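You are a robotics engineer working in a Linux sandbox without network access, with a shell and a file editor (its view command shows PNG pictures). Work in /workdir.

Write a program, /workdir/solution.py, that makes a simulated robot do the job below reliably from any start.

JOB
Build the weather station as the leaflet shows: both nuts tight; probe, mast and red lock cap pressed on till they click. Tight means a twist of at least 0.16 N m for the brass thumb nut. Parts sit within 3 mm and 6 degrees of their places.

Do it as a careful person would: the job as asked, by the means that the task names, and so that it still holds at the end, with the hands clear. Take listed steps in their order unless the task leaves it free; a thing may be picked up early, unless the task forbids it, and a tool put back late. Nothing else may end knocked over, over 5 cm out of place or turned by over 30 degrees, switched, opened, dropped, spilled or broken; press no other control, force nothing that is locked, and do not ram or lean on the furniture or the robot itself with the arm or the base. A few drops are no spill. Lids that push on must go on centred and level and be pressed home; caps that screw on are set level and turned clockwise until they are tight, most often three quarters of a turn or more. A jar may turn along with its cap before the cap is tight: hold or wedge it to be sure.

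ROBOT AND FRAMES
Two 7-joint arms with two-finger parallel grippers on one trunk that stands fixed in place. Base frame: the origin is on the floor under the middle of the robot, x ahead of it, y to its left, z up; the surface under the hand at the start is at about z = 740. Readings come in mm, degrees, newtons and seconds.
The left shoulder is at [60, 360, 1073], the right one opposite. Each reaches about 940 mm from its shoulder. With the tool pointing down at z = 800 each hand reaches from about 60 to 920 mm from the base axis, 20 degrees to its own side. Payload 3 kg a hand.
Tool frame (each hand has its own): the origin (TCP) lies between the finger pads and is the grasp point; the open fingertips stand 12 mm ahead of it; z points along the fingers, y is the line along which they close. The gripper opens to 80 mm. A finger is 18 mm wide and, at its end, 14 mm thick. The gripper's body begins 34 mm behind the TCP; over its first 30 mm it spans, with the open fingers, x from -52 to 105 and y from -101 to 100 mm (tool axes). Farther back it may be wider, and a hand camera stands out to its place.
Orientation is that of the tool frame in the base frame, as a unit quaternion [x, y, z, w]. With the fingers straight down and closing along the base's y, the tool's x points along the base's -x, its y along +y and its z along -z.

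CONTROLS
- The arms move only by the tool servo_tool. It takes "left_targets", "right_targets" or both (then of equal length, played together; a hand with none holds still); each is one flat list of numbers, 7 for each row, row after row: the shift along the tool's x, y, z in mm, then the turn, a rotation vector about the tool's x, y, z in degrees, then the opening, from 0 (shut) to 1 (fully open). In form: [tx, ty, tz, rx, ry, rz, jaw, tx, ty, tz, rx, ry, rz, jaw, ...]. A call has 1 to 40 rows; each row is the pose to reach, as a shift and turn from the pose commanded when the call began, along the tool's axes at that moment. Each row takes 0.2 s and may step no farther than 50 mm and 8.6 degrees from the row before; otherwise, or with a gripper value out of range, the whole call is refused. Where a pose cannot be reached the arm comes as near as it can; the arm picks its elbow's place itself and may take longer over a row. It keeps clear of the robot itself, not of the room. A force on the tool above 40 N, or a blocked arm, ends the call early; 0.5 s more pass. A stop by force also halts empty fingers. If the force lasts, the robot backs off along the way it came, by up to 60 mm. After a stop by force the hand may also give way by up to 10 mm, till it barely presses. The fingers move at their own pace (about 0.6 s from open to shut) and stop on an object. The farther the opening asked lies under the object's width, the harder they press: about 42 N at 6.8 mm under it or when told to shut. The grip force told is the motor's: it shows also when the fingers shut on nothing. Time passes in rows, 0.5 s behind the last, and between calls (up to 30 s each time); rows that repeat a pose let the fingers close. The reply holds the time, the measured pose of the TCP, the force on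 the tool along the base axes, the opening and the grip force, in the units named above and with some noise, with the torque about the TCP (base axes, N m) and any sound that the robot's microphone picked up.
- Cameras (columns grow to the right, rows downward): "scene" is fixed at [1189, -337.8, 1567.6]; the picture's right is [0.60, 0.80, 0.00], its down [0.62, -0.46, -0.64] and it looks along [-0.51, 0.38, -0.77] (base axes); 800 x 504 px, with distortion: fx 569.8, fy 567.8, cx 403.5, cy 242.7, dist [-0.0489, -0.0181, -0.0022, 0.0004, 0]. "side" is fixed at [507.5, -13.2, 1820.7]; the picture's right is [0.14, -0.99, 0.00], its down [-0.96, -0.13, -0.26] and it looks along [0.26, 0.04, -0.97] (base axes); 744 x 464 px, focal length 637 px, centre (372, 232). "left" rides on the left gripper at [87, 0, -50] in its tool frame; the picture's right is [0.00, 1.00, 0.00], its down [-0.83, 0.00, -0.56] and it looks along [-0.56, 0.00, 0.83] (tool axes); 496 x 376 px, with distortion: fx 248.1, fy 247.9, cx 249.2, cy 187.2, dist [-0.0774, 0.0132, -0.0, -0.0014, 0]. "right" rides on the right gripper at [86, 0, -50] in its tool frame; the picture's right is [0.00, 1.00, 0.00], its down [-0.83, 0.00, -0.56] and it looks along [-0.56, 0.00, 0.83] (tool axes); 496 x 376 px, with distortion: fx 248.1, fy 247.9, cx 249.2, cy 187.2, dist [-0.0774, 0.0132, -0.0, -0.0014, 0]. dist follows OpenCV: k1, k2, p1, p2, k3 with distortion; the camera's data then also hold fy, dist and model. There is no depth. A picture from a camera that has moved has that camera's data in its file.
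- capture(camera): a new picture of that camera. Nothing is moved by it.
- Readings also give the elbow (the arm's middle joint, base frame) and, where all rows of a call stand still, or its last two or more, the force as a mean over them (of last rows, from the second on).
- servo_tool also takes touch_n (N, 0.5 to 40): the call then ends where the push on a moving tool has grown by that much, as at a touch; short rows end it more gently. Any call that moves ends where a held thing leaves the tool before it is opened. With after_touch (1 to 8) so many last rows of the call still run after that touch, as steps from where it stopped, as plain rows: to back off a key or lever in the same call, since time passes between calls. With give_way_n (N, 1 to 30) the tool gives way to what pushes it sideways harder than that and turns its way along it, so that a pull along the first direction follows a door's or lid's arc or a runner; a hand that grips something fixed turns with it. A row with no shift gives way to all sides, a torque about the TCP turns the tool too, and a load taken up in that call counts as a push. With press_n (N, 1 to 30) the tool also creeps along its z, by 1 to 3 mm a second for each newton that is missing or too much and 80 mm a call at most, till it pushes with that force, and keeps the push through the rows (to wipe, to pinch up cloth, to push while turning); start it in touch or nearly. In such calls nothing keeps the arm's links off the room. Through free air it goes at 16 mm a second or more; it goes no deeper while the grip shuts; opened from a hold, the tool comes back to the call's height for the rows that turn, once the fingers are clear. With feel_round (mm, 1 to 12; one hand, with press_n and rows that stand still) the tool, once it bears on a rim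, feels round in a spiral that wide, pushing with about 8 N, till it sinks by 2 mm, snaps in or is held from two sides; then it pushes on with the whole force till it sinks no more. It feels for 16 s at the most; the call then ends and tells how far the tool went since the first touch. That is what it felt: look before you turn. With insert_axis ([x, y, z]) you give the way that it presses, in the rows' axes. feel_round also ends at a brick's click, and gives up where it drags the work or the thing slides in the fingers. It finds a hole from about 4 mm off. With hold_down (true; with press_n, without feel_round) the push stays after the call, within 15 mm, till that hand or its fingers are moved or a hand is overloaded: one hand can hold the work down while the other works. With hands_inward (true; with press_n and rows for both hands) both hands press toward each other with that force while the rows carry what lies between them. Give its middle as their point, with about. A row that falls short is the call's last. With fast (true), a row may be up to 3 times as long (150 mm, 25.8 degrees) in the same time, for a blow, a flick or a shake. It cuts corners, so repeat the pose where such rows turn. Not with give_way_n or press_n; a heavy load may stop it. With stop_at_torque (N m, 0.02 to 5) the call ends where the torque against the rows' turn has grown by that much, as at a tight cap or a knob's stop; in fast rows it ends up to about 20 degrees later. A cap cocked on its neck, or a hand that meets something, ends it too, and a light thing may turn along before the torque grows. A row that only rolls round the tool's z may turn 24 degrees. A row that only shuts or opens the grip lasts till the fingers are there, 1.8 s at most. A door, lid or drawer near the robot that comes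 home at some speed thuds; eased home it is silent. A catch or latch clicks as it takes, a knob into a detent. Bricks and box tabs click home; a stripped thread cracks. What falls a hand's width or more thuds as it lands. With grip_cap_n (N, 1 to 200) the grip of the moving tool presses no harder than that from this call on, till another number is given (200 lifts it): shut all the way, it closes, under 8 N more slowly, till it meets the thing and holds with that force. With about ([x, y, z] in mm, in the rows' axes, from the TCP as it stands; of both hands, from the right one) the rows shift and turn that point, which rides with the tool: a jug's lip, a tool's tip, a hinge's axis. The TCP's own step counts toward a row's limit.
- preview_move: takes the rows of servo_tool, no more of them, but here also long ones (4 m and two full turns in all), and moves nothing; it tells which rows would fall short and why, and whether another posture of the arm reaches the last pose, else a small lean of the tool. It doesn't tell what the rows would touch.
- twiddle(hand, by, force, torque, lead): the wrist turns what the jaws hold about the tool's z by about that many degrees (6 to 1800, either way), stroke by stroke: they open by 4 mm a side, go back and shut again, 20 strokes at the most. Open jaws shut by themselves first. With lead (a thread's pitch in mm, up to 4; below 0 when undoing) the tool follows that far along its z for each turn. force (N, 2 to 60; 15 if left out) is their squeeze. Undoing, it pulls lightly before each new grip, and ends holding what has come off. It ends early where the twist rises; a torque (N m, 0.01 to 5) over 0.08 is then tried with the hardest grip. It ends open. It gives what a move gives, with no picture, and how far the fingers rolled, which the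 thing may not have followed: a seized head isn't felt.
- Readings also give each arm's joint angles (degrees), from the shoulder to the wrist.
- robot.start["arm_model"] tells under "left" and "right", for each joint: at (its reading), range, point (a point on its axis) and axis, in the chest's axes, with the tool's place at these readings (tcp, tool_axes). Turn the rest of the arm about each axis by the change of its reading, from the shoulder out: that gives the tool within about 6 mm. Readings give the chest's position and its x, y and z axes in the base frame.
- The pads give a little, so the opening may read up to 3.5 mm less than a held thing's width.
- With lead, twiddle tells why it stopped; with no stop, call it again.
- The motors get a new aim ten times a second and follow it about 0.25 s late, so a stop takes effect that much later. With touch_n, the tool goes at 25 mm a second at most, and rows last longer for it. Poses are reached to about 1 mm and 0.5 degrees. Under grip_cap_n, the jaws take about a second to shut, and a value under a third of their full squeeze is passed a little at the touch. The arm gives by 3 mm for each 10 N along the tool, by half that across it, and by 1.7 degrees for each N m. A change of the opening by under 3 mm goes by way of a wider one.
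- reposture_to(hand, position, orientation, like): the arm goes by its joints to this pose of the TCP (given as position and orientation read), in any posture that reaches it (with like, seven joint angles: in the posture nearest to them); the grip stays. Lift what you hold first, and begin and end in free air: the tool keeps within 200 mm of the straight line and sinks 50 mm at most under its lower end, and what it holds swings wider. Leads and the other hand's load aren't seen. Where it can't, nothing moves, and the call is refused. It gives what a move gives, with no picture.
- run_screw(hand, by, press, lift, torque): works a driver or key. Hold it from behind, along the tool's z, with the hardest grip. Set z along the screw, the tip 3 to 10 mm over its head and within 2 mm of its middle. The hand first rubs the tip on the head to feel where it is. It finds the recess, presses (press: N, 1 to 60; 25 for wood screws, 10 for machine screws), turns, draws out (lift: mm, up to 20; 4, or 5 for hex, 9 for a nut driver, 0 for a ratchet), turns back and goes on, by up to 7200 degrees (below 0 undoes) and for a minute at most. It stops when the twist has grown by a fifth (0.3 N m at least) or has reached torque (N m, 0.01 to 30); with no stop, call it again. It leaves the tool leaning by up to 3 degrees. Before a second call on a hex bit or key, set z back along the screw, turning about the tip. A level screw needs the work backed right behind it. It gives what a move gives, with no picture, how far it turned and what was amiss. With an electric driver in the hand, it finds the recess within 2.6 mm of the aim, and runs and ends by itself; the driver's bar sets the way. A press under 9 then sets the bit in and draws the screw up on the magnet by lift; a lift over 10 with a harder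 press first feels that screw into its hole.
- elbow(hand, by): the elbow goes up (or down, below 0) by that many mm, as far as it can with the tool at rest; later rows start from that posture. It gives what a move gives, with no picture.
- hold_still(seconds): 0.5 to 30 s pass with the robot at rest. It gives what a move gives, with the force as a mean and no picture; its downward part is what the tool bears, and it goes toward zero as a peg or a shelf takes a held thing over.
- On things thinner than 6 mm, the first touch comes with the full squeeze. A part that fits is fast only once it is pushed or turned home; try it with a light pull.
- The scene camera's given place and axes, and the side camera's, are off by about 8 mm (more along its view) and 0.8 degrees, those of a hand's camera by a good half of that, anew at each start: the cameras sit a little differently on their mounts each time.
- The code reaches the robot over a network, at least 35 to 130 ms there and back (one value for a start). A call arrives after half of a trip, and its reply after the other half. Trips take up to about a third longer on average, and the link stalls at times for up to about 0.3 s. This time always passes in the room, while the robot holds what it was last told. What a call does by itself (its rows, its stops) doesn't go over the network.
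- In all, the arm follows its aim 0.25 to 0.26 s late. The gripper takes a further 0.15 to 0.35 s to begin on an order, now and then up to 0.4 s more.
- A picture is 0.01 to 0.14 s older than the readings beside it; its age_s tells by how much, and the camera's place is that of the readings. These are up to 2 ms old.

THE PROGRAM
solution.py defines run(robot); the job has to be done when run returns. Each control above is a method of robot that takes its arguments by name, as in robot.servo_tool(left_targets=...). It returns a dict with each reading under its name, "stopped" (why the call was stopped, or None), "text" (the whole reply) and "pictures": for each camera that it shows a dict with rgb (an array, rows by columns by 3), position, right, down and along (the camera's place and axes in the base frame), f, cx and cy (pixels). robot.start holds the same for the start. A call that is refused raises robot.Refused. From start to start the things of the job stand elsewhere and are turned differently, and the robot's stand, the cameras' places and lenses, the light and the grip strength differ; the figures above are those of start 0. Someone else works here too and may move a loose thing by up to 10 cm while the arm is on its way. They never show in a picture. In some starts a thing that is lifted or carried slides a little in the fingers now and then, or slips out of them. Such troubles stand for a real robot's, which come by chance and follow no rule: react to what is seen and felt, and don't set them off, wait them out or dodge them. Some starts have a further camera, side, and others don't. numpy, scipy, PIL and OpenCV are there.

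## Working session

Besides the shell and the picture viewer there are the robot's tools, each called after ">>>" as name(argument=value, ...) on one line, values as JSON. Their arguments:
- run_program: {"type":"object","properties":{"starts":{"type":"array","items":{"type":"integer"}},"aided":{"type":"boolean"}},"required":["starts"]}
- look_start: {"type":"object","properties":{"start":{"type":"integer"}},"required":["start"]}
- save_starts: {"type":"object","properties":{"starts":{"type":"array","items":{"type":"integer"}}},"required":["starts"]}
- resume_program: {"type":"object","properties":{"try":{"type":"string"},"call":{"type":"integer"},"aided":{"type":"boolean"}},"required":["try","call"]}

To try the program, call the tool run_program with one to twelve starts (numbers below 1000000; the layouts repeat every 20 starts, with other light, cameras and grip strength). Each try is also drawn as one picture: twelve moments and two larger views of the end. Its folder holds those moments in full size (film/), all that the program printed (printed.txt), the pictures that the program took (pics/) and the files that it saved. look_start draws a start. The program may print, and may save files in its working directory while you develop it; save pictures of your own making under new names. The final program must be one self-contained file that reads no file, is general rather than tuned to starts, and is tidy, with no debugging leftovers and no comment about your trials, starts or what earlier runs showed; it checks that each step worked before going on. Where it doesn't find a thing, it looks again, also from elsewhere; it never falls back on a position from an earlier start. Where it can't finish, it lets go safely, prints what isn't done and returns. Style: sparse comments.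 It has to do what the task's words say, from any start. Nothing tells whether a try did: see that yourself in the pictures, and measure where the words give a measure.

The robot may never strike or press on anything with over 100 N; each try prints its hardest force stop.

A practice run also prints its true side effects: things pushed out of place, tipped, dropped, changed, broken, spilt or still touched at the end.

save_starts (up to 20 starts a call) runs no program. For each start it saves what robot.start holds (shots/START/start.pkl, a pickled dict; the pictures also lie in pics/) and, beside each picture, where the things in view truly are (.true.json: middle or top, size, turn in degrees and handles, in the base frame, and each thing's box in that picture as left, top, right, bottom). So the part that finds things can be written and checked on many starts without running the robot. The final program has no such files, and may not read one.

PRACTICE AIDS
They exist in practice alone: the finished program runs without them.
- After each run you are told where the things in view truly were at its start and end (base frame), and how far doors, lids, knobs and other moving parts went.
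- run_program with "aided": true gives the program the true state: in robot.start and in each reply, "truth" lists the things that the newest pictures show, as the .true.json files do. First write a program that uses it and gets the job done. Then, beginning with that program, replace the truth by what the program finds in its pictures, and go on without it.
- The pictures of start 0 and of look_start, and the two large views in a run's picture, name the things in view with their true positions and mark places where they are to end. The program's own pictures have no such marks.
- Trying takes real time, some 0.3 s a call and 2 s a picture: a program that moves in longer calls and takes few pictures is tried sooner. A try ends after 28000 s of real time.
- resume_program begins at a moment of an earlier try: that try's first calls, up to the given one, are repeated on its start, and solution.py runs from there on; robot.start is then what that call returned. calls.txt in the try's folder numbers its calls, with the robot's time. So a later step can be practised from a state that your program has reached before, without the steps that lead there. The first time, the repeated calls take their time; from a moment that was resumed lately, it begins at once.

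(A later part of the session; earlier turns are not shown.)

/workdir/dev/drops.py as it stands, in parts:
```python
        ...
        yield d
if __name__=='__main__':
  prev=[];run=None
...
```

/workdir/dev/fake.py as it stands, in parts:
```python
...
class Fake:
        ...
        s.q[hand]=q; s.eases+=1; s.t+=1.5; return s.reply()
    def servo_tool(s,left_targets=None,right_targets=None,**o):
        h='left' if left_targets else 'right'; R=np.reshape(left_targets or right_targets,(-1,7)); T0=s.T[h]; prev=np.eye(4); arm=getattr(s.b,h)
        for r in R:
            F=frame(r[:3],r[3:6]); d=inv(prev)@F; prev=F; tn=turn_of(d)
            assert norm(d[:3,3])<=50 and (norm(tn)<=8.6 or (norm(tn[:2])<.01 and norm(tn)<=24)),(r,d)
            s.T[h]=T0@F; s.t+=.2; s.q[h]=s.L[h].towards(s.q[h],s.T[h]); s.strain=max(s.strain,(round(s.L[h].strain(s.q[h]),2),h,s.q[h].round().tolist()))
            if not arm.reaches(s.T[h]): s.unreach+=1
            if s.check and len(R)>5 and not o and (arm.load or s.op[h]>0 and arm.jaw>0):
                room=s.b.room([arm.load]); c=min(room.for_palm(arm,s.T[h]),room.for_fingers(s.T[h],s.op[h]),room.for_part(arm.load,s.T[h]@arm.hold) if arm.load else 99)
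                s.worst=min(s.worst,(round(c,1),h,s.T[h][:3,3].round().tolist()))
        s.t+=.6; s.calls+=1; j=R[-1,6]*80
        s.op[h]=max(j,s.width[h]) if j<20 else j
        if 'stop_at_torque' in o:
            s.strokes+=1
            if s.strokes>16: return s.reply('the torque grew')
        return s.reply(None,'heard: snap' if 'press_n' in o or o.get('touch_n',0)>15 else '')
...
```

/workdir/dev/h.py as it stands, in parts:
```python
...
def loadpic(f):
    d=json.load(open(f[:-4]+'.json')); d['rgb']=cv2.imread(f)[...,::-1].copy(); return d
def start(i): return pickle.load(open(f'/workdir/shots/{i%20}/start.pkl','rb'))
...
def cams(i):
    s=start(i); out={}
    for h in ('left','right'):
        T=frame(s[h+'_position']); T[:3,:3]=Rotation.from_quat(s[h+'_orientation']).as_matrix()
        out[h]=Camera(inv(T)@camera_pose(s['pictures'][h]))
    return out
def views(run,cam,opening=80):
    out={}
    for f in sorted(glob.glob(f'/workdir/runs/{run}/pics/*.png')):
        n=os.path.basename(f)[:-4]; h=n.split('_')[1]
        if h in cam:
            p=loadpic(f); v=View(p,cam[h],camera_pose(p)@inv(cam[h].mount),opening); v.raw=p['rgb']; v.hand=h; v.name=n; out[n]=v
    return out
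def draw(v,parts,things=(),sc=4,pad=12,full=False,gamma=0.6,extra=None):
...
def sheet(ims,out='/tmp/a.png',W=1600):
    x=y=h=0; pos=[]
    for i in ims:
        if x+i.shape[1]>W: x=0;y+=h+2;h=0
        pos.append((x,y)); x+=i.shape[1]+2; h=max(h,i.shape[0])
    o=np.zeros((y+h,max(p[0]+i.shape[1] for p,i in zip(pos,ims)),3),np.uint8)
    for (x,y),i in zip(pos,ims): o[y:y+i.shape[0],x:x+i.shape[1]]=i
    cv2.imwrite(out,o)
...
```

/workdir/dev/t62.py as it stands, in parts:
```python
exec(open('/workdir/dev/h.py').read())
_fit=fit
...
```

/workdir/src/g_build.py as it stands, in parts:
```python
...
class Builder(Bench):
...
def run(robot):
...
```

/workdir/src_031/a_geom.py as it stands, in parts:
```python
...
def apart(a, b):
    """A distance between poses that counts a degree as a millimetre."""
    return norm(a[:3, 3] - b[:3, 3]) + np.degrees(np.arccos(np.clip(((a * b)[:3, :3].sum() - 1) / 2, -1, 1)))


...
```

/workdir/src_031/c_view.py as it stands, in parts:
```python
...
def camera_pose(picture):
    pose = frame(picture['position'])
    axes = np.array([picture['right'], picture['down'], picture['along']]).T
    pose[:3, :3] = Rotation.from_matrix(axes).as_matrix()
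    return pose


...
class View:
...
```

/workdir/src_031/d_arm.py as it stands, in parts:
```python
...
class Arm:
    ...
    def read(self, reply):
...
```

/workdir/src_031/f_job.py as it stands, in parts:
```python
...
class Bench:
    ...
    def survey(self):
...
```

>>> run_program(starts=[73,74,75,76,77,78,79,80,81,82])

```text
start 73: the program ran to its end; ended at 873 s after 459 calls; force stops 0; side effects: none; picture: runs/031_start73/film.png
truly, at the start (base frame, mm): station foot middle [785.0, 40.0, 818.0], turned -90.0 degrees; louvre plate middle [665.0, 215.0, 757.0], turned -90.0 degrees; louvre plate middle [755.0, 215.0, 757.0], turned -90.0 degrees; louvre plate middle [845.0, 215.0, 757.0], turned -90.0 degrees; louvre plate middle [665.0, 380.0, 757.0], turned -90.0 degrees; louvre plate middle [755.0, 380.0, 757.0], turned -90.0 degrees; shield roof middle [845.0, 380.0, 755.0], turned -90.0 degrees; rotor bearing middle [760.0, -85.0, 758.0], turned -90.0 degrees; rotor hub middle [755.0, -160.0, 755.0], turned -90.0 degrees; wind cup middle [673.0, -289.0, 773.0], turned -90.0 degrees; wind cup middle [758.0, -289.0, 773.0], turned -90.0 degrees; wind cup middle [843.0, -289.0, 773.0], turned -90.0 degrees; humidity probe middle [840.0, -85.0, 779.0], turned -90.0 degrees; brass thumb nut middle [665.0, 75.0, 755.0], turned -90.0 degrees; brass thumb nut middle [665.0, 5.0, 755.0], turned -90.0 degrees; rotor mast middle [840.0, -150.0, 791.0], turned -90.0 degrees
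truly, at the end (base frame, mm): station foot middle [755.0, 40.0, 818.0], turned -90.0 degrees; louvre plate middle [755.0, 40.0, 821.0], turned -90.0 degrees; louvre plate middle [755.0, 40.0, 787.0], turned -90.0 degrees; louvre plate middle [755.0, 41.0, 804.0], turned -90.0 degrees; louvre plate middle [755.0, 40.0, 855.0], turned -90.0 degrees; louvre plate middle [754.0, 40.0, 838.0], turned -90.0 degrees; shield roof middle [755.0, 40.0, 870.0], turned -90.0 degrees; rotor bearing middle [755.0, 40.0, 920.0], turned -104.0 degrees; rotor hub middle [755.0, 41.0, 930.0], turned -89.0 degrees; wind cup middle [794.0, 67.0, 942.0], turned 31.0 degrees; wind cup middle [712.0, 61.0, 942.0], turned 151.0 degrees; wind cup middle [759.0, -7.0, 942.0], turned -89.0 degrees; humidity probe middle [755.0, 40.0, 793.0], turned -75.0 degrees; brass thumb nut middle [755.0, 82.0, 882.0], turned -159.0 degrees; brass thumb nut middle [755.0, -2.0, 882.0], turned -128.0 degrees; rotor mast middle [755.0, 40.0, 905.0], turned -75.0 degrees
A nut is tight: it stopped the wrist at 0.25 N m.
A nut is tight: it stopped the wrist at 0.25 N m.
The weather station is built.

start 74: the program ran to its end; ended at 943 s after 494 calls; force stops 0; side effects: none; picture: runs/031_start74/film.png
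truly, at the start (base frame, mm): station foot middle [780.0, 34.0, 818.0], turned -92.0 degrees; louvre plate middle [665.0, 212.0, 757.0], turned -92.0 degrees; louvre plate middle [755.0, 210.0, 757.0], turned -92.0 degrees; louvre plate middle [845.0, 207.0, 757.0], turned -92.0 degrees; louvre plate middle [669.0, 377.0, 757.0], turned -92.0 degrees; louvre plate middle [759.0, 375.0, 757.0], turned -92.0 degrees; shield roof middle [849.0, 372.0, 755.0], turned -92.0 degrees; rotor bearing middle [751.0, -90.0, 758.0], turned -92.0 degrees; rotor hub middle [744.0, -165.0, 755.0], turned -92.0 degrees; wind cup middle [659.0, -292.0, 773.0], turned -92.0 degrees; wind cup middle [744.0, -295.0, 773.0], turned -92.0 degrees; wind cup middle [829.0, -297.0, 773.0], turned -92.0 degrees; humidity probe middle [831.0, -92.0, 779.0], turned -92.0 degrees; brass thumb nut middle [661.0, 72.0, 755.0], turned -92.0 degrees; brass thumb nut middle [659.0, 2.0, 755.0], turned -92.0 degrees; rotor mast middle [830.0, -157.0, 791.0], turned -92.0 degrees
truly, at the end (base frame, mm): station foot middle [752.0, 39.0, 818.0], turned -94.0 degrees; louvre plate middle [752.0, 39.0, 821.0], turned -94.0 degrees; louvre plate middle [752.0, 39.0, 787.0], turned -94.0 degrees; louvre plate middle [752.0, 39.0, 804.0], turned -94.0 degrees; louvre plate middle [752.0, 40.0, 855.0], turned -94.0 degrees; louvre plate middle [752.0, 40.0, 838.0], turned -94.0 degrees; shield roof middle [752.0, 39.0, 870.0], turned -94.0 degrees; rotor bearing middle [752.0, 39.0, 920.0], turned -110.0 degrees; rotor hub middle [752.0, 39.0, 930.0], turned -95.0 degrees; wind cup middle [751.0, -8.0, 942.0], turned -95.0 degrees; wind cup middle [711.0, 64.0, 942.0], turned 145.0 degrees; wind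 cup middle [794.0, 62.0, 942.0], turned 25.0 degrees; humidity probe middle [752.0, 39.0, 793.0], turned -79.0 degrees; brass thumb nut middle [755.0, 81.0, 882.0], turned -131.0 degrees; brass thumb nut middle [749.0, -3.0, 882.0], turned -103.0 degrees; rotor mast middle [752.0, 39.0, 905.0], turned -80.0 degrees
Trying again: the nut is not where it was
A nut is tight: it stopped the wrist at 0.22 N m.
A nut is tight: it stopped the wrist at 0.19 N m.
The weather station is built.

start 75: the program ran to its end; ended at 839 s after 450 calls; force stops 0; side effects: none; picture: runs/031_start75/film.png
truly, at the start (base frame, mm): station foot middle [783.0, 49.0, 818.0], turned -91.0 degrees; louvre plate middle [666.0, 226.0, 757.0], turned -91.0 degrees; louvre plate middle [756.0, 225.0, 757.0], turned -91.0 degrees; louvre plate middle [846.0, 224.0, 757.0], turned -91.0 degrees; louvre plate middle [668.0, 391.0, 757.0], turned -91.0 degrees; louvre plate middle [758.0, 390.0, 757.0], turned -91.0 degrees; shield roof middle [848.0, 389.0, 755.0], turned -91.0 degrees; rotor bearing middle [757.0, -75.0, 758.0], turned -91.0 degrees; rotor hub middle [751.0, -150.0, 755.0], turned -91.0 degrees; wind cup middle [667.0, -279.0, 773.0], turned -91.0 degrees; wind cup middle [752.0, -280.0, 773.0], turned -91.0 degrees; wind cup middle [837.0, -281.0, 773.0], turned -91.0 degrees; humidity probe middle [837.0, -76.0, 779.0], turned -91.0 degrees; brass thumb nut middle [664.0, 86.0, 755.0], turned -91.0 degrees; brass thumb nut middle [663.0, 16.0, 755.0], turned -91.0 degrees; rotor mast middle [836.0, -141.0, 791.0], turned -91.0 degrees
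truly, at the end (base frame, mm): station foot middle [752.0, 52.0, 818.0], turned -91.0 degrees; louvre plate middle [752.0, 51.0, 821.0], turned -91.0 degrees; louvre plate middle [752.0, 51.0, 787.0], turned -91.0 degrees; louvre plate middle [751.0, 52.0, 804.0], turned -91.0 degrees; louvre plate middle [752.0, 51.0, 855.0], turned -91.0 degrees; louvre plate middle [751.0, 52.0, 838.0], turned -91.0 degrees; shield roof middle [751.0, 53.0, 870.0], turned -91.0 degrees; rotor bearing middle [752.0, 53.0, 920.0], turned -105.0 degrees; rotor hub middle [752.0, 53.0, 930.0], turned -88.0 degrees; wind cup middle [756.0, 5.0, 942.0], turned -88.0 degrees; wind cup middle [709.0, 72.0, 942.0], turned 152.0 degrees; wind cup middle [790.0, 80.0, 942.0], turned 32.0 degrees; humidity probe middle [752.0, 52.0, 793.0], turned -77.0 degrees; brass thumb nut middle [752.0, 94.0, 882.0], turned -158.0 degrees; brass thumb nut middle [751.0, 10.0, 882.0], turned -174.0 degrees; rotor mast middle [751.0, 53.0, 905.0], turned -75.0 degrees
A nut is tight: it stopped the wrist at 0.25 N m.
A nut is tight: it stopped the wrist at 0.25 N m.
The weather station is built.

start 76: the program ran to its end; ended at 914 s after 488 calls; force stops 0; side effects: none; picture: runs/031_start76/film.png
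truly, at the start (base frame, mm): station foot middle [783.0, 45.0, 818.0], turned -91.0 degrees; louvre plate middle [665.0, 221.0, 757.0], turned -91.0 degrees; louvre plate middle [755.0, 220.0, 757.0], turned -91.0 degrees; louvre plate middle [845.0, 219.0, 757.0], turned -91.0 degrees; louvre plate middle [667.0, 386.0, 757.0], turned -91.0 degrees; louvre plate middle [757.0, 385.0, 757.0], turned -91.0 degrees; shield roof middle [847.0, 384.0, 755.0], turned -91.0 degrees; rotor bearing middle [756.0, -80.0, 758.0], turned -91.0 degrees; rotor hub middle [750.0, -155.0, 755.0], turned -91.0 degrees; wind cup middle [666.0, -283.0, 773.0], turned -91.0 degrees; wind cup middle [751.0, -285.0, 773.0], turned -91.0 degrees; wind cup middle [836.0, -286.0, 773.0], turned -91.0 degrees; humidity probe middle [836.0, -81.0, 779.0], turned -91.0 degrees; brass thumb nut middle [663.0, 81.0, 755.0], turned -91.0 degrees; brass thumb nut middle [662.0, 11.0, 755.0], turned -91.0 degrees; rotor mast middle [835.0, -146.0, 791.0], turned -91.0 degrees
truly, at the end (base frame, mm): station foot middle [752.0, 45.0, 818.0], turned -92.0 degrees; louvre plate middle [752.0, 44.0, 821.0], turned -92.0 degrees; louvre plate middle [752.0, 45.0, 787.0], turned -91.0 degrees; louvre plate middle [751.0, 45.0, 804.0], turned -92.0 degrees; louvre plate middle [752.0, 46.0, 855.0], turned -92.0 degrees; louvre plate middle [752.0, 45.0, 838.0], turned -92.0 degrees; shield roof middle [752.0, 44.0, 870.0], turned -92.0 degrees; rotor bearing middle [752.0, 44.0, 920.0], turned -106.0 degrees; rotor hub middle [752.0, 45.0, 930.0], turned -93.0 degrees; wind cup middle [753.0, -3.0, 942.0], turned -93.0 degrees; wind cup middle [710.0, 67.0, 942.0], turned 147.0 degrees; wind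 cup middle [792.0, 69.0, 942.0], turned 27.0 degrees; humidity probe middle [752.0, 45.0, 793.0], turned -76.0 degrees; brass thumb nut middle [753.0, 87.0, 882.0], turned -157.0 degrees; brass thumb nut middle [751.0, 3.0, 882.0], turned -143.0 degrees; rotor mast middle [752.0, 44.0, 905.0], turned -77.0 degrees
Trying again: the plate is not where it was
A nut is tight: it stopped the wrist at 0.25 N m.
Trying again: the nut slipped out of the fingers
A nut is tight: it stopped the wrist at 0.25 N m.
The weather station is built.

start 77: the program ran to its end; ended at 816 s after 448 calls; force stops 0; side effects: none; picture: runs/031_start77/film.png
truly, at the start (base frame, mm): station foot middle [784.0, 48.0, 818.0], turned -91.0 degrees; louvre plate middle [667.0, 225.0, 757.0], turned -91.0 degrees; louvre plate middle [757.0, 224.0, 757.0], turned -91.0 degrees; louvre plate middle [847.0, 223.0, 757.0], turned -91.0 degrees; louvre plate middle [669.0, 390.0, 757.0], turned -91.0 degrees; louvre plate middle [759.0, 389.0, 757.0], turned -91.0 degrees; shield roof middle [849.0, 388.0, 755.0], turned -91.0 degrees; rotor bearing middle [758.0, -76.0, 758.0], turned -91.0 degrees; rotor hub middle [752.0, -151.0, 755.0], turned -91.0 degrees; wind cup middle [668.0, -279.0, 773.0], turned -91.0 degrees; wind cup middle [753.0, -281.0, 773.0], turned -91.0 degrees; wind cup middle [838.0, -282.0, 773.0], turned -91.0 degrees; humidity probe middle [838.0, -77.0, 779.0], turned -91.0 degrees; brass thumb nut middle [665.0, 85.0, 755.0], turned -91.0 degrees; brass thumb nut middle [664.0, 15.0, 755.0], turned -91.0 degrees; rotor mast middle [837.0, -142.0, 791.0], turned -91.0 degrees
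truly, at the end (base frame, mm): station foot middle [753.0, 51.0, 818.0], turned -92.0 degrees; louvre plate middle [753.0, 51.0, 804.0], turned -92.0 degrees; louvre plate middle [753.0, 50.0, 787.0], turned -93.0 degrees; louvre plate middle [752.0, 51.0, 821.0], turned -93.0 degrees; louvre plate middle [753.0, 50.0, 855.0], turned -92.0 degrees; louvre plate middle [753.0, 50.0, 838.0], turned -92.0 degrees; shield roof middle [753.0, 52.0, 870.0], turned -92.0 degrees; rotor bearing middle [753.0, 52.0, 920.0], turned -106.0 degrees; rotor hub middle [753.0, 52.0, 930.0], turned -92.0 degrees; wind cup middle [755.0, 5.0, 942.0], turned -92.0 degrees; wind cup middle [711.0, 75.0, 942.0], turned 148.0 degrees; wind cup middle [794.0, 77.0, 942.0], turned 28.0 degrees; humidity probe middle [753.0, 51.0, 793.0], turned -77.0 degrees; brass thumb nut middle [754.0, 93.0, 882.0], turned -146.0 degrees; brass thumb nut middle [751.0, 9.0, 882.0], turned -162.0 degrees; rotor mast middle [753.0, 52.0, 905.0], turned -77.0 degrees
A nut is tight: it stopped the wrist at 0.25 N m.
A nut is tight: it stopped the wrist at 0.25 N m.
The weather station is built.

start 78: the program ran to its end; ended at 944 s after 484 calls; force stops 0; side effects: none; picture: runs/031_start78/film.png
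truly, at the start (base frame, mm): station foot middle [779.0, 41.0, 818.0], turned -92.0 degrees; louvre plate middle [664.0, 219.0, 757.0], turned -92.0 degrees; louvre plate middle [754.0, 217.0, 757.0], turned -92.0 degrees; louvre plate middle [844.0, 215.0, 757.0], turned -92.0 degrees; louvre plate middle [668.0, 384.0, 757.0], turned -92.0 degrees; louvre plate middle [758.0, 382.0, 757.0], turned -92.0 degrees; shield roof middle [848.0, 380.0, 755.0], turned -92.0 degrees; rotor bearing middle [751.0, -83.0, 758.0], turned -92.0 degrees; rotor hub middle [744.0, -158.0, 755.0], turned -92.0 degrees; wind cup middle [658.0, -285.0, 773.0], turned -92.0 degrees; wind cup middle [743.0, -287.0, 773.0], turned -92.0 degrees; wind cup middle [828.0, -290.0, 773.0], turned -92.0 degrees; humidity probe middle [831.0, -85.0, 779.0], turned -92.0 degrees; brass thumb nut middle [660.0, 79.0, 755.0], turned -92.0 degrees; brass thumb nut middle [658.0, 9.0, 755.0], turned -92.0 degrees; rotor mast middle [829.0, -150.0, 791.0], turned -92.0 degrees
truly, at the end (base frame, mm): station foot middle [741.0, 39.0, 818.0], turned -81.0 degrees; louvre plate middle [741.0, 39.0, 821.0], turned -81.0 degrees; louvre plate middle [741.0, 39.0, 787.0], turned -82.0 degrees; louvre plate middle [741.0, 40.0, 804.0], turned -81.0 degrees; louvre plate middle [741.0, 38.0, 855.0], turned -81.0 degrees; louvre plate middle [740.0, 39.0, 838.0], turned -82.0 degrees; shield roof middle [741.0, 39.0, 870.0], turned -81.0 degrees; rotor bearing middle [741.0, 38.0, 920.0], turned -110.0 degrees; rotor hub middle [741.0, 38.0, 930.0], turned -76.0 degrees; wind cup middle [755.0, -7.0, 942.0], turned -76.0 degrees; wind cup middle [695.0, 49.0, 942.0], turned 164.0 degrees; wind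 cup middle [774.0, 73.0, 942.0], turned 44.0 degrees; humidity probe middle [741.0, 39.0, 793.0], turned -155.0 degrees; brass thumb nut middle [735.0, 81.0, 882.0], turned -130.0 degrees; brass thumb nut middle [747.0, -2.0, 882.0], turned -146.0 degrees; rotor mast middle [741.0, 39.0, 905.0], turned -82.0 degrees
A nut is tight: it stopped the wrist at 0.17 N m.
A nut is tight: it stopped the wrist at 0.17 N m.
The weather station is built.

start 79: the program ran to its end; ended at 796 s after 420 calls; force stops 0; side effects: none; picture: runs/031_start79/film.png
truly, at the start (base frame, mm): station foot middle [791.0, 33.0, 818.0], turned -90.0 degrees; louvre plate middle [670.0, 208.0, 757.0], turned -90.0 degrees; louvre plate middle [760.0, 208.0, 757.0], turned -90.0 degrees; louvre plate middle [850.0, 208.0, 757.0], turned -90.0 degrees; louvre plate middle [669.0, 373.0, 757.0], turned -90.0 degrees; louvre plate middle [759.0, 373.0, 757.0], turned -90.0 degrees; shield roof middle [849.0, 373.0, 755.0], turned -90.0 degrees; rotor bearing middle [766.0, -92.0, 758.0], turned -90.0 degrees; rotor hub middle [761.0, -167.0, 755.0], turned -90.0 degrees; wind cup middle [680.0, -297.0, 773.0], turned -90.0 degrees; wind cup middle [765.0, -297.0, 773.0], turned -90.0 degrees; wind cup middle [850.0, -296.0, 773.0], turned -90.0 degrees; humidity probe middle [846.0, -92.0, 779.0], turned -90.0 degrees; brass thumb nut middle [671.0, 68.0, 755.0], turned -90.0 degrees; brass thumb nut middle [671.0, -2.0, 755.0], turned -90.0 degrees; rotor mast middle [846.0, -157.0, 791.0], turned -90.0 degrees
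truly, at the end (base frame, mm): station foot middle [753.0, 33.0, 818.0], turned -91.0 degrees; louvre plate middle [753.0, 33.0, 804.0], turned -91.0 degrees; louvre plate middle [753.0, 34.0, 787.0], turned -92.0 degrees; louvre plate middle [753.0, 34.0, 821.0], turned -91.0 degrees; louvre plate middle [753.0, 34.0, 855.0], turned -92.0 degrees; louvre plate middle [753.0, 33.0, 838.0], turned -92.0 degrees; shield roof middle [753.0, 33.0, 870.0], turned -91.0 degrees; rotor bearing middle [753.0, 34.0, 920.0], turned -106.0 degrees; rotor hub middle [753.0, 34.0, 930.0], turned -91.0 degrees; wind cup middle [755.0, -14.0, 942.0], turned -91.0 degrees; wind cup middle [710.0, 56.0, 942.0], turned 149.0 degrees; wind cup middle [792.0, 59.0, 942.0], turned 29.0 degrees; humidity probe middle [753.0, 33.0, 793.0], turned -76.0 degrees; brass thumb nut middle [754.0, 75.0, 882.0], turned -101.0 degrees; brass thumb nut middle [752.0, -9.0, 882.0], turned -74.0 degrees; rotor mast middle [753.0, 33.0, 905.0], turned -76.0 degrees
A nut is tight: it stopped the wrist at 0.25 N m.
A nut is tight: it stopped the wrist at 0.25 N m.
The weather station is built.

start 80: the program ran to its end; ended at 781 s after 421 calls; force stops 0; side effects: none; picture: runs/031_start80/film.png
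truly, at the start (base frame, mm): station foot middle [789.0, 39.0, 818.0], turned -90.0 degrees; louvre plate middle [668.0, 213.0, 757.0], turned -90.0 degrees; louvre plate middle [758.0, 214.0, 757.0], turned -90.0 degrees; louvre plate middle [848.0, 214.0, 757.0], turned -90.0 degrees; louvre plate middle [667.0, 378.0, 757.0], turned -90.0 degrees; louvre plate middle [757.0, 379.0, 757.0], turned -90.0 degrees; shield roof middle [847.0, 379.0, 755.0], turned -90.0 degrees; rotor bearing middle [765.0, -86.0, 758.0], turned -90.0 degrees; rotor hub middle [761.0, -161.0, 755.0], turned -90.0 degrees; wind cup middle [679.0, -291.0, 773.0], turned -90.0 degrees; wind cup middle [764.0, -291.0, 773.0], turned -90.0 degrees; wind cup middle [849.0, -290.0, 773.0], turned -90.0 degrees; humidity probe middle [845.0, -86.0, 779.0], turned -90.0 degrees; brass thumb nut middle [669.0, 73.0, 755.0], turned -90.0 degrees; brass thumb nut middle [669.0, 3.0, 755.0], turned -90.0 degrees; rotor mast middle [845.0, -151.0, 791.0], turned -90.0 degrees
truly, at the end (base frame, mm): station foot middle [759.0, 40.0, 818.0], turned -90.0 degrees; louvre plate middle [758.0, 40.0, 821.0], turned -90.0 degrees; louvre plate middle [759.0, 40.0, 787.0], turned -90.0 degrees; louvre plate middle [759.0, 40.0, 804.0], turned -90.0 degrees; louvre plate middle [758.0, 39.0, 855.0], turned -90.0 degrees; louvre plate middle [758.0, 40.0, 838.0], turned -90.0 degrees; shield roof middle [759.0, 40.0, 870.0], turned -90.0 degrees; rotor bearing middle [759.0, 40.0, 920.0], turned -105.0 degrees; rotor hub middle [758.0, 40.0, 930.0], turned -90.0 degrees; wind cup middle [762.0, -7.0, 942.0], turned -90.0 degrees; wind cup middle [716.0, 61.0, 942.0], turned 150.0 degrees; wind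 cup middle [798.0, 67.0, 942.0], turned 30.0 degrees; humidity probe middle [759.0, 40.0, 793.0], turned -74.0 degrees; brass thumb nut middle [759.0, 82.0, 882.0], turned -158.0 degrees; brass thumb nut middle [759.0, -2.0, 882.0], turned -145.0 degrees; rotor mast middle [759.0, 40.0, 905.0], turned -76.0 degrees
A nut is tight: it stopped the wrist at 0.25 N m.
A nut is tight: it stopped the wrist at 0.25 N m.
The weather station is built.

start 81: the program ran to its end; ended at 814 s after 324 calls; force stops 5, the hardest at 40 N; side effects: none; picture: runs/031_start81/film.png
truly, at the start (base frame, mm): station foot middle [785.0, 40.0, 818.0], turned -90.0 degrees; louvre plate middle [665.0, 215.0, 757.0], turned -90.0 degrees; louvre plate middle [755.0, 215.0, 757.0], turned -90.0 degrees; louvre plate middle [845.0, 215.0, 757.0], turned -90.0 degrees; louvre plate middle [665.0, 380.0, 757.0], turned -90.0 degrees; louvre plate middle [755.0, 380.0, 757.0], turned -90.0 degrees; shield roof middle [845.0, 380.0, 755.0], turned -90.0 degrees; rotor bearing middle [760.0, -85.0, 758.0], turned -90.0 degrees; rotor hub middle [755.0, -160.0, 755.0], turned -90.0 degrees; wind cup middle [673.0, -289.0, 773.0], turned -90.0 degrees; wind cup middle [758.0, -289.0, 773.0], turned -90.0 degrees; wind cup middle [843.0, -289.0, 773.0], turned -90.0 degrees; humidity probe middle [840.0, -85.0, 779.0], turned -90.0 degrees; brass thumb nut middle [665.0, 75.0, 755.0], turned -90.0 degrees; brass thumb nut middle [665.0, 5.0, 755.0], turned -90.0 degrees; rotor mast middle [840.0, -150.0, 791.0], turned -90.0 degrees
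truly, at the end (base frame, mm): station foot middle [759.0, 48.0, 818.0], turned -89.0 degrees; louvre plate middle [665.0, 215.0, 757.0], turned -90.0 degrees; louvre plate middle [751.0, 220.0, 757.0], turned -75.0 degrees; louvre plate middle [861.0, 214.0, 757.0], turned -91.0 degrees; louvre plate middle [665.0, 380.0, 757.0], turned -90.0 degrees; louvre plate middle [755.0, 380.0, 757.0], turned -90.0 degrees; shield roof middle [845.0, 380.0, 755.0], turned -90.0 degrees; rotor bearing middle [760.0, -85.0, 758.0], turned -90.0 degrees; rotor hub middle [755.0, -160.0, 755.0], turned -90.0 degrees; wind cup middle [673.0, -289.0, 773.0], turned -90.0 degrees; wind cup middle [758.0, -289.0, 773.0], turned -90.0 degrees; wind cup middle [843.0, -289.0, 773.0], turned -90.0 degrees; humidity probe middle [759.0, 48.0, 793.0], turned -72.0 degrees; brass thumb nut middle [665.0, 75.0, 755.0], turned -90.0 degrees; brass thumb nut middle [665.0, 5.0, 755.0], turned -90.0 degrees; rotor mast middle [840.0, -150.0, 791.0], turned -90.0 degrees
Trying again: the plate is not between the fingers
Trying again: the plate is not between the fingers
Trying again: the plate is not between the fingers
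Trying again: the plate is not between the fingers
Trying again: the plate is not between the fingers
Trying again: the plate is not between the fingers
Trying again: the plate is not between the fingers
Trying again: the plate is not between the fingers
Trying again: the plate is not between the fingers
Trying again: the plate is not between the fingers
Trying again: the plate is not between the fingers
Trying again: the plate is not between the fingers
Stopped: the plate could not be fitted
Not done: 1 x roof, 5 x plate, 1 x hub, 3 x cup, 1 x cap, 1 x bearing, 1 x mast, 2 x nut

start 82: the program ran to its end; ended at 864 s after 474 calls; force stops 0; side effects: none; picture: runs/031_start82/film.png
truly, at the start (base frame, mm): station foot middle [785.0, 40.0, 818.0], turned -90.0 degrees; louvre plate middle [665.0, 215.0, 757.0], turned -90.0 degrees; louvre plate middle [755.0, 215.0, 757.0], turned -90.0 degrees; louvre plate middle [845.0, 215.0, 757.0], turned -90.0 degrees; louvre plate middle [665.0, 380.0, 757.0], turned -90.0 degrees; louvre plate middle [755.0, 380.0, 757.0], turned -90.0 degrees; shield roof middle [845.0, 380.0, 755.0], turned -90.0 degrees; rotor bearing middle [760.0, -85.0, 758.0], turned -90.0 degrees; rotor hub middle [755.0, -160.0, 755.0], turned -90.0 degrees; wind cup middle [673.0, -289.0, 773.0], turned -90.0 degrees; wind cup middle [758.0, -289.0, 773.0], turned -90.0 degrees; wind cup middle [843.0, -289.0, 773.0], turned -90.0 degrees; humidity probe middle [840.0, -85.0, 779.0], turned -90.0 degrees; brass thumb nut middle [665.0, 75.0, 755.0], turned -90.0 degrees; brass thumb nut middle [665.0, 5.0, 755.0], turned -90.0 degrees; rotor mast middle [840.0, -150.0, 791.0], turned -90.0 degrees
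truly, at the end (base frame, mm): station foot middle [754.0, 42.0, 818.0], turned -91.0 degrees; louvre plate middle [754.0, 42.0, 821.0], turned -90.0 degrees; louvre plate middle [754.0, 41.0, 787.0], turned -90.0 degrees; louvre plate middle [754.0, 41.0, 804.0], turned -91.0 degrees; louvre plate middle [754.0, 42.0, 855.0], turned -90.0 degrees; louvre plate middle [754.0, 42.0, 838.0], turned -90.0 degrees; shield roof middle [754.0, 42.0, 870.0], turned -90.0 degrees; rotor bearing middle [754.0, 41.0, 920.0], turned -106.0 degrees; rotor hub middle [754.0, 41.0, 930.0], turned -91.0 degrees; wind cup middle [756.0, -6.0, 942.0], turned -91.0 degrees; wind cup middle [712.0, 63.0, 942.0], turned 149.0 degrees; wind cup middle [794.0, 66.0, 942.0], turned 29.0 degrees; humidity probe middle [754.0, 42.0, 793.0], turned -76.0 degrees; brass thumb nut middle [754.0, 84.0, 882.0], turned -156.0 degrees; brass thumb nut middle [753.0, 0.0, 882.0], turned -128.0 degrees; rotor mast middle [754.0, 42.0, 905.0], turned -76.0 degrees
A nut is tight: it stopped the wrist at 0.25 N m.
A nut is tight: it stopped the wrist at 0.25 N m.
The weather station is built.
```

View /workdir/runs/031_start81/film.png

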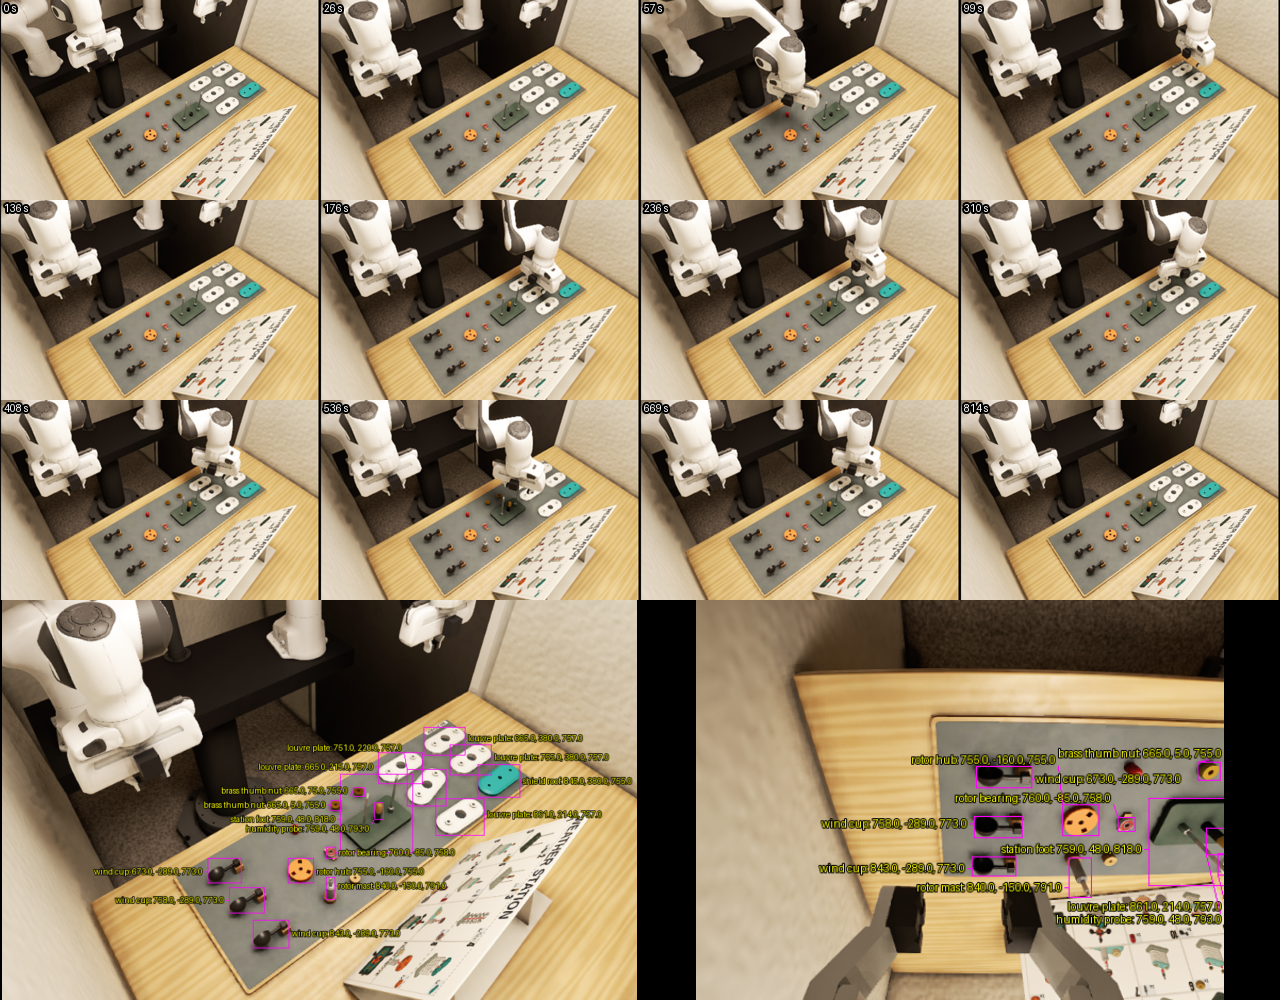

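```bash
cd /workdir; ls runs/031_start81/pics/*.png | xargs -n1 basename | tr '\n' ' '; echo; sed -n 1,110p runs/031_start81/calls.txt | tr '\n' ';' | sed 's/servo_tool/s/g'; cat runs/031_start81/printed.txt | head -30; cat dev/fake.py | head -80
```

```text
000_left.png 000_right.png 000_scene.png 000_side.png 004_left.png 006_left.png 009_left.png 011_left.png 014_left.png 018_right.png 021_right.png 023_right.png 026_right.png 028_right.png 031_right.png 033_right.png 036_right.png 040_left.png 042_left.png 045_left.png 049_right.png 051_right.png 054_right.png 058_left.png 060_left.png 063_left.png 065_left.png 075_left.png 079_right.png 085_right.png 094_right.png 098_left.png 106_left.png 108_left.png 110_left.png 114_left.png 116_left.png 118_left.png 122_left.png 130_left.png 132_left.png 134_left.png 138_left.png 140_left.png 142_left.png 146_left.png 152_left.png 154_left.png 157_left.png 160_left.png 163_left.png 165_left.png 168_left.png 176_left.png 178_left.png 180_left.png 184_left.png 186_left.png 188_left.png 192_left.png 199_left.png 201_left.png 203_left.png 207_left.png 209_left.png 211_left.png 214_left.png 220_left.png 222_left.png 225_left.png 227_left.png 229_left.png 237_left.png 239_left.png 241_left.png 243_left.png 247_left.png 249_left.png 251_left.png 253_left.png 255_left.png 259_left.png 261_left.png 263_left.png 265_left.png 267_left.png 270_left.png 272_left.png 274_left.png 282_left.png 284_left.png 286_left.png 289_left.png 291_left.png 293_left.png 297_left.png 305_left.png 307_left.png 309_left.png 313_left.png 315_left.png 317_left.png 319_left.png 327_left.png 330_left.png 332_left.png 335_left.png 337_left.png 339_left.png 343_left.png 350_left.png 352_left.png 354_left.png 357_left.png 359_left.png 362_left.png 364_left.png 
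1 2.0 s s;2 5.0 s s;3 5.1 s capture;4 8.8 s s;5 8.9 s capture;6 13.4 s s;7 13.5 s capture;8 16.8 s s;9 16.9 s capture;10 20.1 s s;11 20.2 s capture;12 26.0 s s;13 29.2 s s;14 29.3 s capture;15 32.9 s s;16 33.0 s capture;17 37.1 s s;18 37.2 s capture;19 40.5 s s;20 40.6 s capture;21 43.9 s s;22 44.0 s capture;23 49.7 s s;24 49.8 s capture;25 53.2 s s;26 53.3 s capture;27 56.8 s s;28 56.9 s capture;29 61.5 s s;30 66.1 s s;31 66.2 s capture;32 69.7 s s;33 69.8 s capture;34 73.3 s s;35 73.4 s capture;36 77.9 s s;37 82.5 s s;38 82.6 s capture;39 85.8 s s;40 85.9 s capture;41 89.4 s s;42 89.5 s capture;43 93.9 s s;44 98.5 s s;45 98.6 s capture;46 102.1 s s;47 102.2 s capture;48 105.7 s s;49 105.8 s capture;50 110.3 s s;51 110.4 s capture;52 113.4 s s;53 115.0 s s;54 116.8 s s;55 118.8 s s;56 120.6 s s;57 122.6 s s;58 124.4 s s;59 124.5 s capture;60 136.3 s s;61 140.2 s s;62 140.3 s capture;63 142.9 s s;64 144.5 s s;65 145.9 s s;66 151.0 s s;67 151.1 s capture;68 152.4 s s;69 153.9 s s;70 155.1 s s;71 163.0 s s;72 164.6 s s;73 166.6 s s;74 166.7 s capture;75 171.2 s s;76 176.0 s s;77 176.1 s capture;78 178.8 s s;79 179.7 s s;80 181.5 s s;81 183.6 s s;82 184.9 s s;83 186.3 s s;84 186.4 s capture;85 189.9 s s;86 190.0 s capture;87 193.4 s s;88 193.6 s capture;89 205.0 s s;90 207.6 s s;91 207.6 s capture;92 211.6 s s;93 211.6 s capture;94 215.6 s s;95 215.7 s capture;96 223.9 s s;97 226.1 s s;98 226.2 s capture;99 228.8 s s;100 229.8 s s;101 231.6 s s;102 233.0 s s;103 234.4 s s;104 235.8 s s;105 235.9 s capture;106 239.2 s s;107 239.3 s capture;108 242.7 s s;109 242.8 s capture;110 254.6 s s;Trying again: the plate is not between the fingers
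Trying again: the plate is not between the fingers
Trying again: the plate is not between the fingers
Trying again: the plate is not between the fingers
Trying again: the plate is not between the fingers
Trying again: the plate is not between the fingers
Trying again: the plate is not between the fingers
Trying again: the plate is not between the fingers
Trying again: the plate is not between the fingers
Trying again: the plate is not between the fingers
Trying again: the plate is not between the fingers
Trying again: the plate is not between the fingers
Stopped: the plate could not be fitted
Not done: 1 x roof, 5 x plate, 1 x hub, 3 x cup, 1 x cap, 1 x bearing, 1 x mast, 2 x nut
from h import *
class Fake:
    class Refused(Exception): pass
    def __init__(s,i):
        s.start=start(i); s.T={}; s.op={}; s.t=0; s.worst=(99,''); s.rows=0
        for h in ('left','right'):
            T=frame(s.start[h+'_position']); T[:3,:3]=Rotation.from_quat(s.start[h+'_orientation']).as_matrix(); s.T[h]=T; s.op[h]=80
        s.q={h:np.array(s.start[h+'_joint angles']) for h in s.T}; s.L={h:Linkage(s.start,h,s.T[h]) for h in s.T}; s.eases=0; s.calls=0; s.strain=(0,)
    def reply(s,stopped=None,text=''):
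        r=dict(stopped=stopped,text=text,time_s=s.t)
        for h in s.T:
            r.update({h+'_position':s.T[h][:3,3],h+'_orientation':Rotation.from_matrix(s.T[h][:3,:3]).as_quat(),h+'_ft_force':[0,0,0],h+'_moment':[0,0,0],h+'_opening':s.op[h],h+'_joint angles':s.q[h]})
        return r
    def reposture_to(s,hand,like,position,orientation):
        T=frame(position); T[:3,:3]=Rotation.from_quat(orientation).as_matrix(); s.T[hand]=T; q=np.array(like)
        for _ in range(3): q=s.L[hand].towards(q,T)
        s.q[hand]=q; s.eases+=1; s.t+=1.5; return s.reply()
    def servo_tool(s,left_targets=None,right_targets=None,**o):
        h='left' if left_targets else 'right'; R=np.reshape(left_targets or right_targets,(-1,7)); T0=s.T[h]; prev=np.eye(4); arm=getattr(s.b,h)
        for r in R:
            F=frame(r[:3],r[3:6]); d=inv(prev)@F; prev=F; tn=turn_of(d)
            assert norm(d[:3,3])<=50 and (norm(tn)<=8.6 or (norm(tn[:2])<.01 and norm(tn)<=24)),(r,d)
            s.T[h]=T0@F; s.t+=.2; s.q[h]=s.L[h].towards(s.q[h],s.T[h]); s.strain=max(s.strain,(round(s.L[h].strain(s.q[h]),2),h,s.q[h].round().tolist()))
            if not arm.reaches(s.T[h]): s.unreach+=1
            if s.check and len(R)>5 and not o and (arm.load or s.op[h]>0 and arm.jaw>0):
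                room=s.b.room([arm.load]); c=min(room.for_palm(arm,s.T[h]),room.for_fingers(s.T[h],s.op[h]),room.for_part(arm.load,s.T[h]@arm.hold) if arm.load else 99)
                s.worst=min(s.worst,(round(c,1),h,s.T[h][:3,3].round().tolist()))
        s.t+=.6; s.calls+=1; j=R[-1,6]*80
        s.op[h]=max(j,s.width[h]) if j<20 else j
        if 'stop_at_torque' in o:
            s.strokes+=1
            if s.strokes>16: return s.reply('the torque grew')
        return s.reply(None,'heard: snap' if 'press_n' in o or o.get('touch_n',0)>15 else '')
def setup(i,quiet=True):
    global say,log
    r=Fake(i); b=Builder(r); r.b=b; r.width={'left':0,'right':0}; r.strokes=0; r.unreach=0; r.check=True; P=kit_parts(i)
    b.built=[P[0]]; b.loose=P[1:]; b.holders=[holder_of(p) for p in P if p.kind in HOLDERS]; b.back=max(p.cloud()[:,0].max() for p in P)+60; b.board=P[0].pose@at(0,-35)
    b.survey=lambda:0; b.track=lambda *a,**k:True; b.track_station=lambda *a,**k:True; b.check_hold=lambda *a:True
    def confirm(arm,part,seat): arm.shift(50*UP,step=20); part.pose=seat(); r.strokes=0; r.width['left']=22; return True
    b.confirm=confirm
    c=b.close_on
    def close_on(g,p): r.width[g.arm.side]=g.width; c(g,p)
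    b.close_on=close_on
    cs=b.carry_station
    def carry(p):
        r.width=dict.fromkeys(r.width,58 if any(q.kind=='nut' for q in b.built) else 6); cs(p)
    b.carry_station=carry
    class V: pose=np.eye(4); eye=np.zeros(3)
    for a in b.arms: a.look=lambda:V
    return r,b
import h as _h
_h.log=lambda *a:0
def bench(run,n):
    s=pickle.load(open(f'/workdir/runs/{run}/state{n:03d}.pkl','rb')); r,b=setup(int(run.split('start')[1]))
    b.built=[Part(*x) for x in s['built']]; b.loose=[Part(*x) for x in s['loose']]; b.holders=[Part('holder',T,HOLDERS[k]) for k,T in s['holders']]; b.board=s['board']; b.back=s['back']
    return r,b
```

```bash
cd /workdir/dev; cat > t63.py <<'E'
exec(open('/workdir/dev/h.py').read())
def replay(run):
    i=int(run.split('start')[1]); st=dict(start(i)); st['pictures']={h:loadpic(f'/workdir/runs/{run}/pics/000_{h}.png') for h in ('left','right')}
    nominal=cams(i)
    class R: start=st
    b=Builder(R())
    fs=[f for f in sorted(glob.glob(f'/workdir/runs/{run}/pics/*.png'),key=lambda f:int(os.path.basename(f).split('_')[0])) if '000_' not in f]
    b.seen=[]
    for a in b.arms:
        def look(a=a):
            f=fs.pop(0); assert a.side in f,(f,a.side); p=loadpic(f)
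            v=View(p,a.camera,camera_pose(p)@inv(a.camera.mount),80); v.raw=p['rgb']; b.seen.append(v)
            if VERB: print('  pic',os.path.basename(f),round(apart(v.tool,a.aim),1))
            return v
        a.look=look
    def travel(arm,goal,jaw=None): arm.aim=arm.pose=goal
    b.travel=travel
    return b
VERB=True
if __name__=='__main__':
    b=replay(sys.argv[1])
    try: b.survey()
    except Exception as e: print(repr(e))
    P=b.built+b.loose
    sheet([draw(v,P,P,1.05,full=True,gamma=1) for v in b.seen[:10]])
E
python3 t63.py 031_start81 2>&1 | cut -c1-700
```

```text
  pic 004_left.png 44.9
gather roof []
gather plate [((0.63), ([767.3, 222. , 745. ])), ((0.47), ([860.9, 223.2, 745. ])), ((0.41), ([671.3, 221.7, 745. ])), ((0.21), ([719.7,  41.2, 745. ]))]
gather foot [((0.38), ([793.9,  41.7, 745. ]))]
gather hub []
gather cup []
gather cap []
gather bearing []
gather probe []
gather mast [((0.23), ([858.4, -94.8, 757. ]))]
gather nut [((0.64), ([671.9,  76.2, 745. ])), ((0.48), ([671.5,   3.3, 745. ])), ((0.33), ([850.9, -88.2, 745. ]))]
  pic 006_left.png 46.1
gather roof [((0.49), ([860.3, 383.1, 745. ]))]
gather plate [((0.59), ([766.9, 386.4, 745. ])), ((0.39), ([671.7, 385.6, 745. ])), ((0.38), ([671.7, 214.6, 745. ]))]
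gather hub []
gather cup []
gather cap []
gather bearing []
gather probe []
gather mast []
  pic 009_left.png 1.4
  pic 011_left.png 1.6
  pic 014_left.png 0.6
calibrated left [-3.39  1.1  -5.84  0.09  0.11 -0.04 -0.04  0.58  0.53] 759.71
  refined [('plate', (0.59)), ('plate', (0.56)), ('foot', (0.48)), ('nut', (0.37)), ('nut', (0.36)), ('roof', (0.55)), ('plate', (0.53))]
  pic 018_right.png 16.0
gather roof []
gather plate [((0.2), ([705.3,  47.3, 759.7])), ((0.18), ([ 884.2, -255.2,  759.7]))]
gather foot [((0.43), ([778.4,  37.8, 759.7]))]
gather hub [((0.44), ([ 748.5, -155.7,  759.7]))]
gather cup []
gather cap [((0.58), ([ 661.5, -107. ,  759.7]))]
gather bearing [((0.26), ([756.7, -83.4, 765.7]))]
gather probe [((0.5), ([831.6, -83.3, 773.7]))]
gather mast [((0.43), ([ 831.5, -146.3,  771.7])), ((0.19), ([ 914.5, -195.2,  771.7]))]
gather nut [((0.57), ([662.3,  71.6, 759.7])), ((0.5), ([662.2,   3.6, 759.7])), ((0.28), ([ 828.3, -248.8,  759.7])), ((0.23), ([ 748.1, -249.3,  759.7]))]
  pic 021_right.png 13.4
gather roof []
gather plate [((0.19), ([ 878.7, -386.9,  759.7])), ((0.16), ([ 899.3, -246.5,  759.7]))]
gather cup [((0.4), ([ 749.1, -258.3,  777.7])), ((0.35), ([ 829.6, -258.5,  777.7])), ((0.3), ([ 664.6, -255.3,  777.7]))]
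  pic 023_right.png 2.8
  pic 026_right.png 4.5
  pic 028_right.png 3.4
calibrated right [-0.43  4.54 -7.86 -0.35 -0.37 -0.17 -0.49  0.9   0.91] 759.71
  refined [('foot', (0.47)), ('hub', (0.52)), ('cap', (0.51)), ('bearing', (0.33)), ('probe', (0.45)), ('mast', (0.44)), ('nut', (0.51)), ('nut', (0.44)), ('cup', (0.29)), ('cup', (0.28)), ('cup', (0.3))]
gather plate [((0.58), ([665.3, 214.6, 759.7])), ((0.38), ([669.4, 379.6, 759.7])), ((0.18), ([ 893.6, -437.7,  759.7]))]
  pic 031_right.png 2.2
  pic 033_right.png 3.9
  pic 036_right.png 4.3
gather plate []
  pic 040_left.png 20.3
  pic 042_left.png 4.0
  pic 045_left.png 22.3
gather plate []
  pic 049_right.png 3.7
  pic 051_right.png 3.2
  pic 054_right.png 2.1
gather plate []
  pic 058_left.png 5.3
  pic 060_left.png 2.4
  pic 063_left.png 3.2
gather plate [((0.51), ([665.2, 378.5, 759.7]))]
board [  0.24 -35.65   0.  ] -0.27 0.69
survey [('plate', ([755.3, 214.7, 759.7]), (90.0)), ('plate', ([845.4, 214.9, 759.7]), (90.1)), ('roof', ([845.2, 380. , 759.7]), (90.0)), ('plate', ([755.2, 379.8, 759.7]), (90.1)), ('hub', ([ 754.4, -160.5,  759.7]), (30.0)), ('cap', ([ 664.4, -110.5,  759.7]), (-90.1)), ('nut', ([664.7,  74.1, 759.7]), (-90.1)), ('foot', ([785.5,  40. , 759.7]), (-89.8)), ('probe', ([839.9, -85.4, 773.7]), (-90.1)), ('mast', ([ 839.6, -150.6,  771.7]), (-90.1)), ('nut', ([664.6,   4.3, 759.7]), (-90.1)), ('bearing', ([759.4, -85.4, 765.7]), (-90.1)), ('cup', ([ 669. , -260.7,  777.7]), (-89.9)), ('cup', ([ 754.7, -260.5,  777.7]), (-90.6)), ('cup', ([ 834.5, -261.1,  777.7]), (-85.2)), ('plate', ([665.3, 
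```

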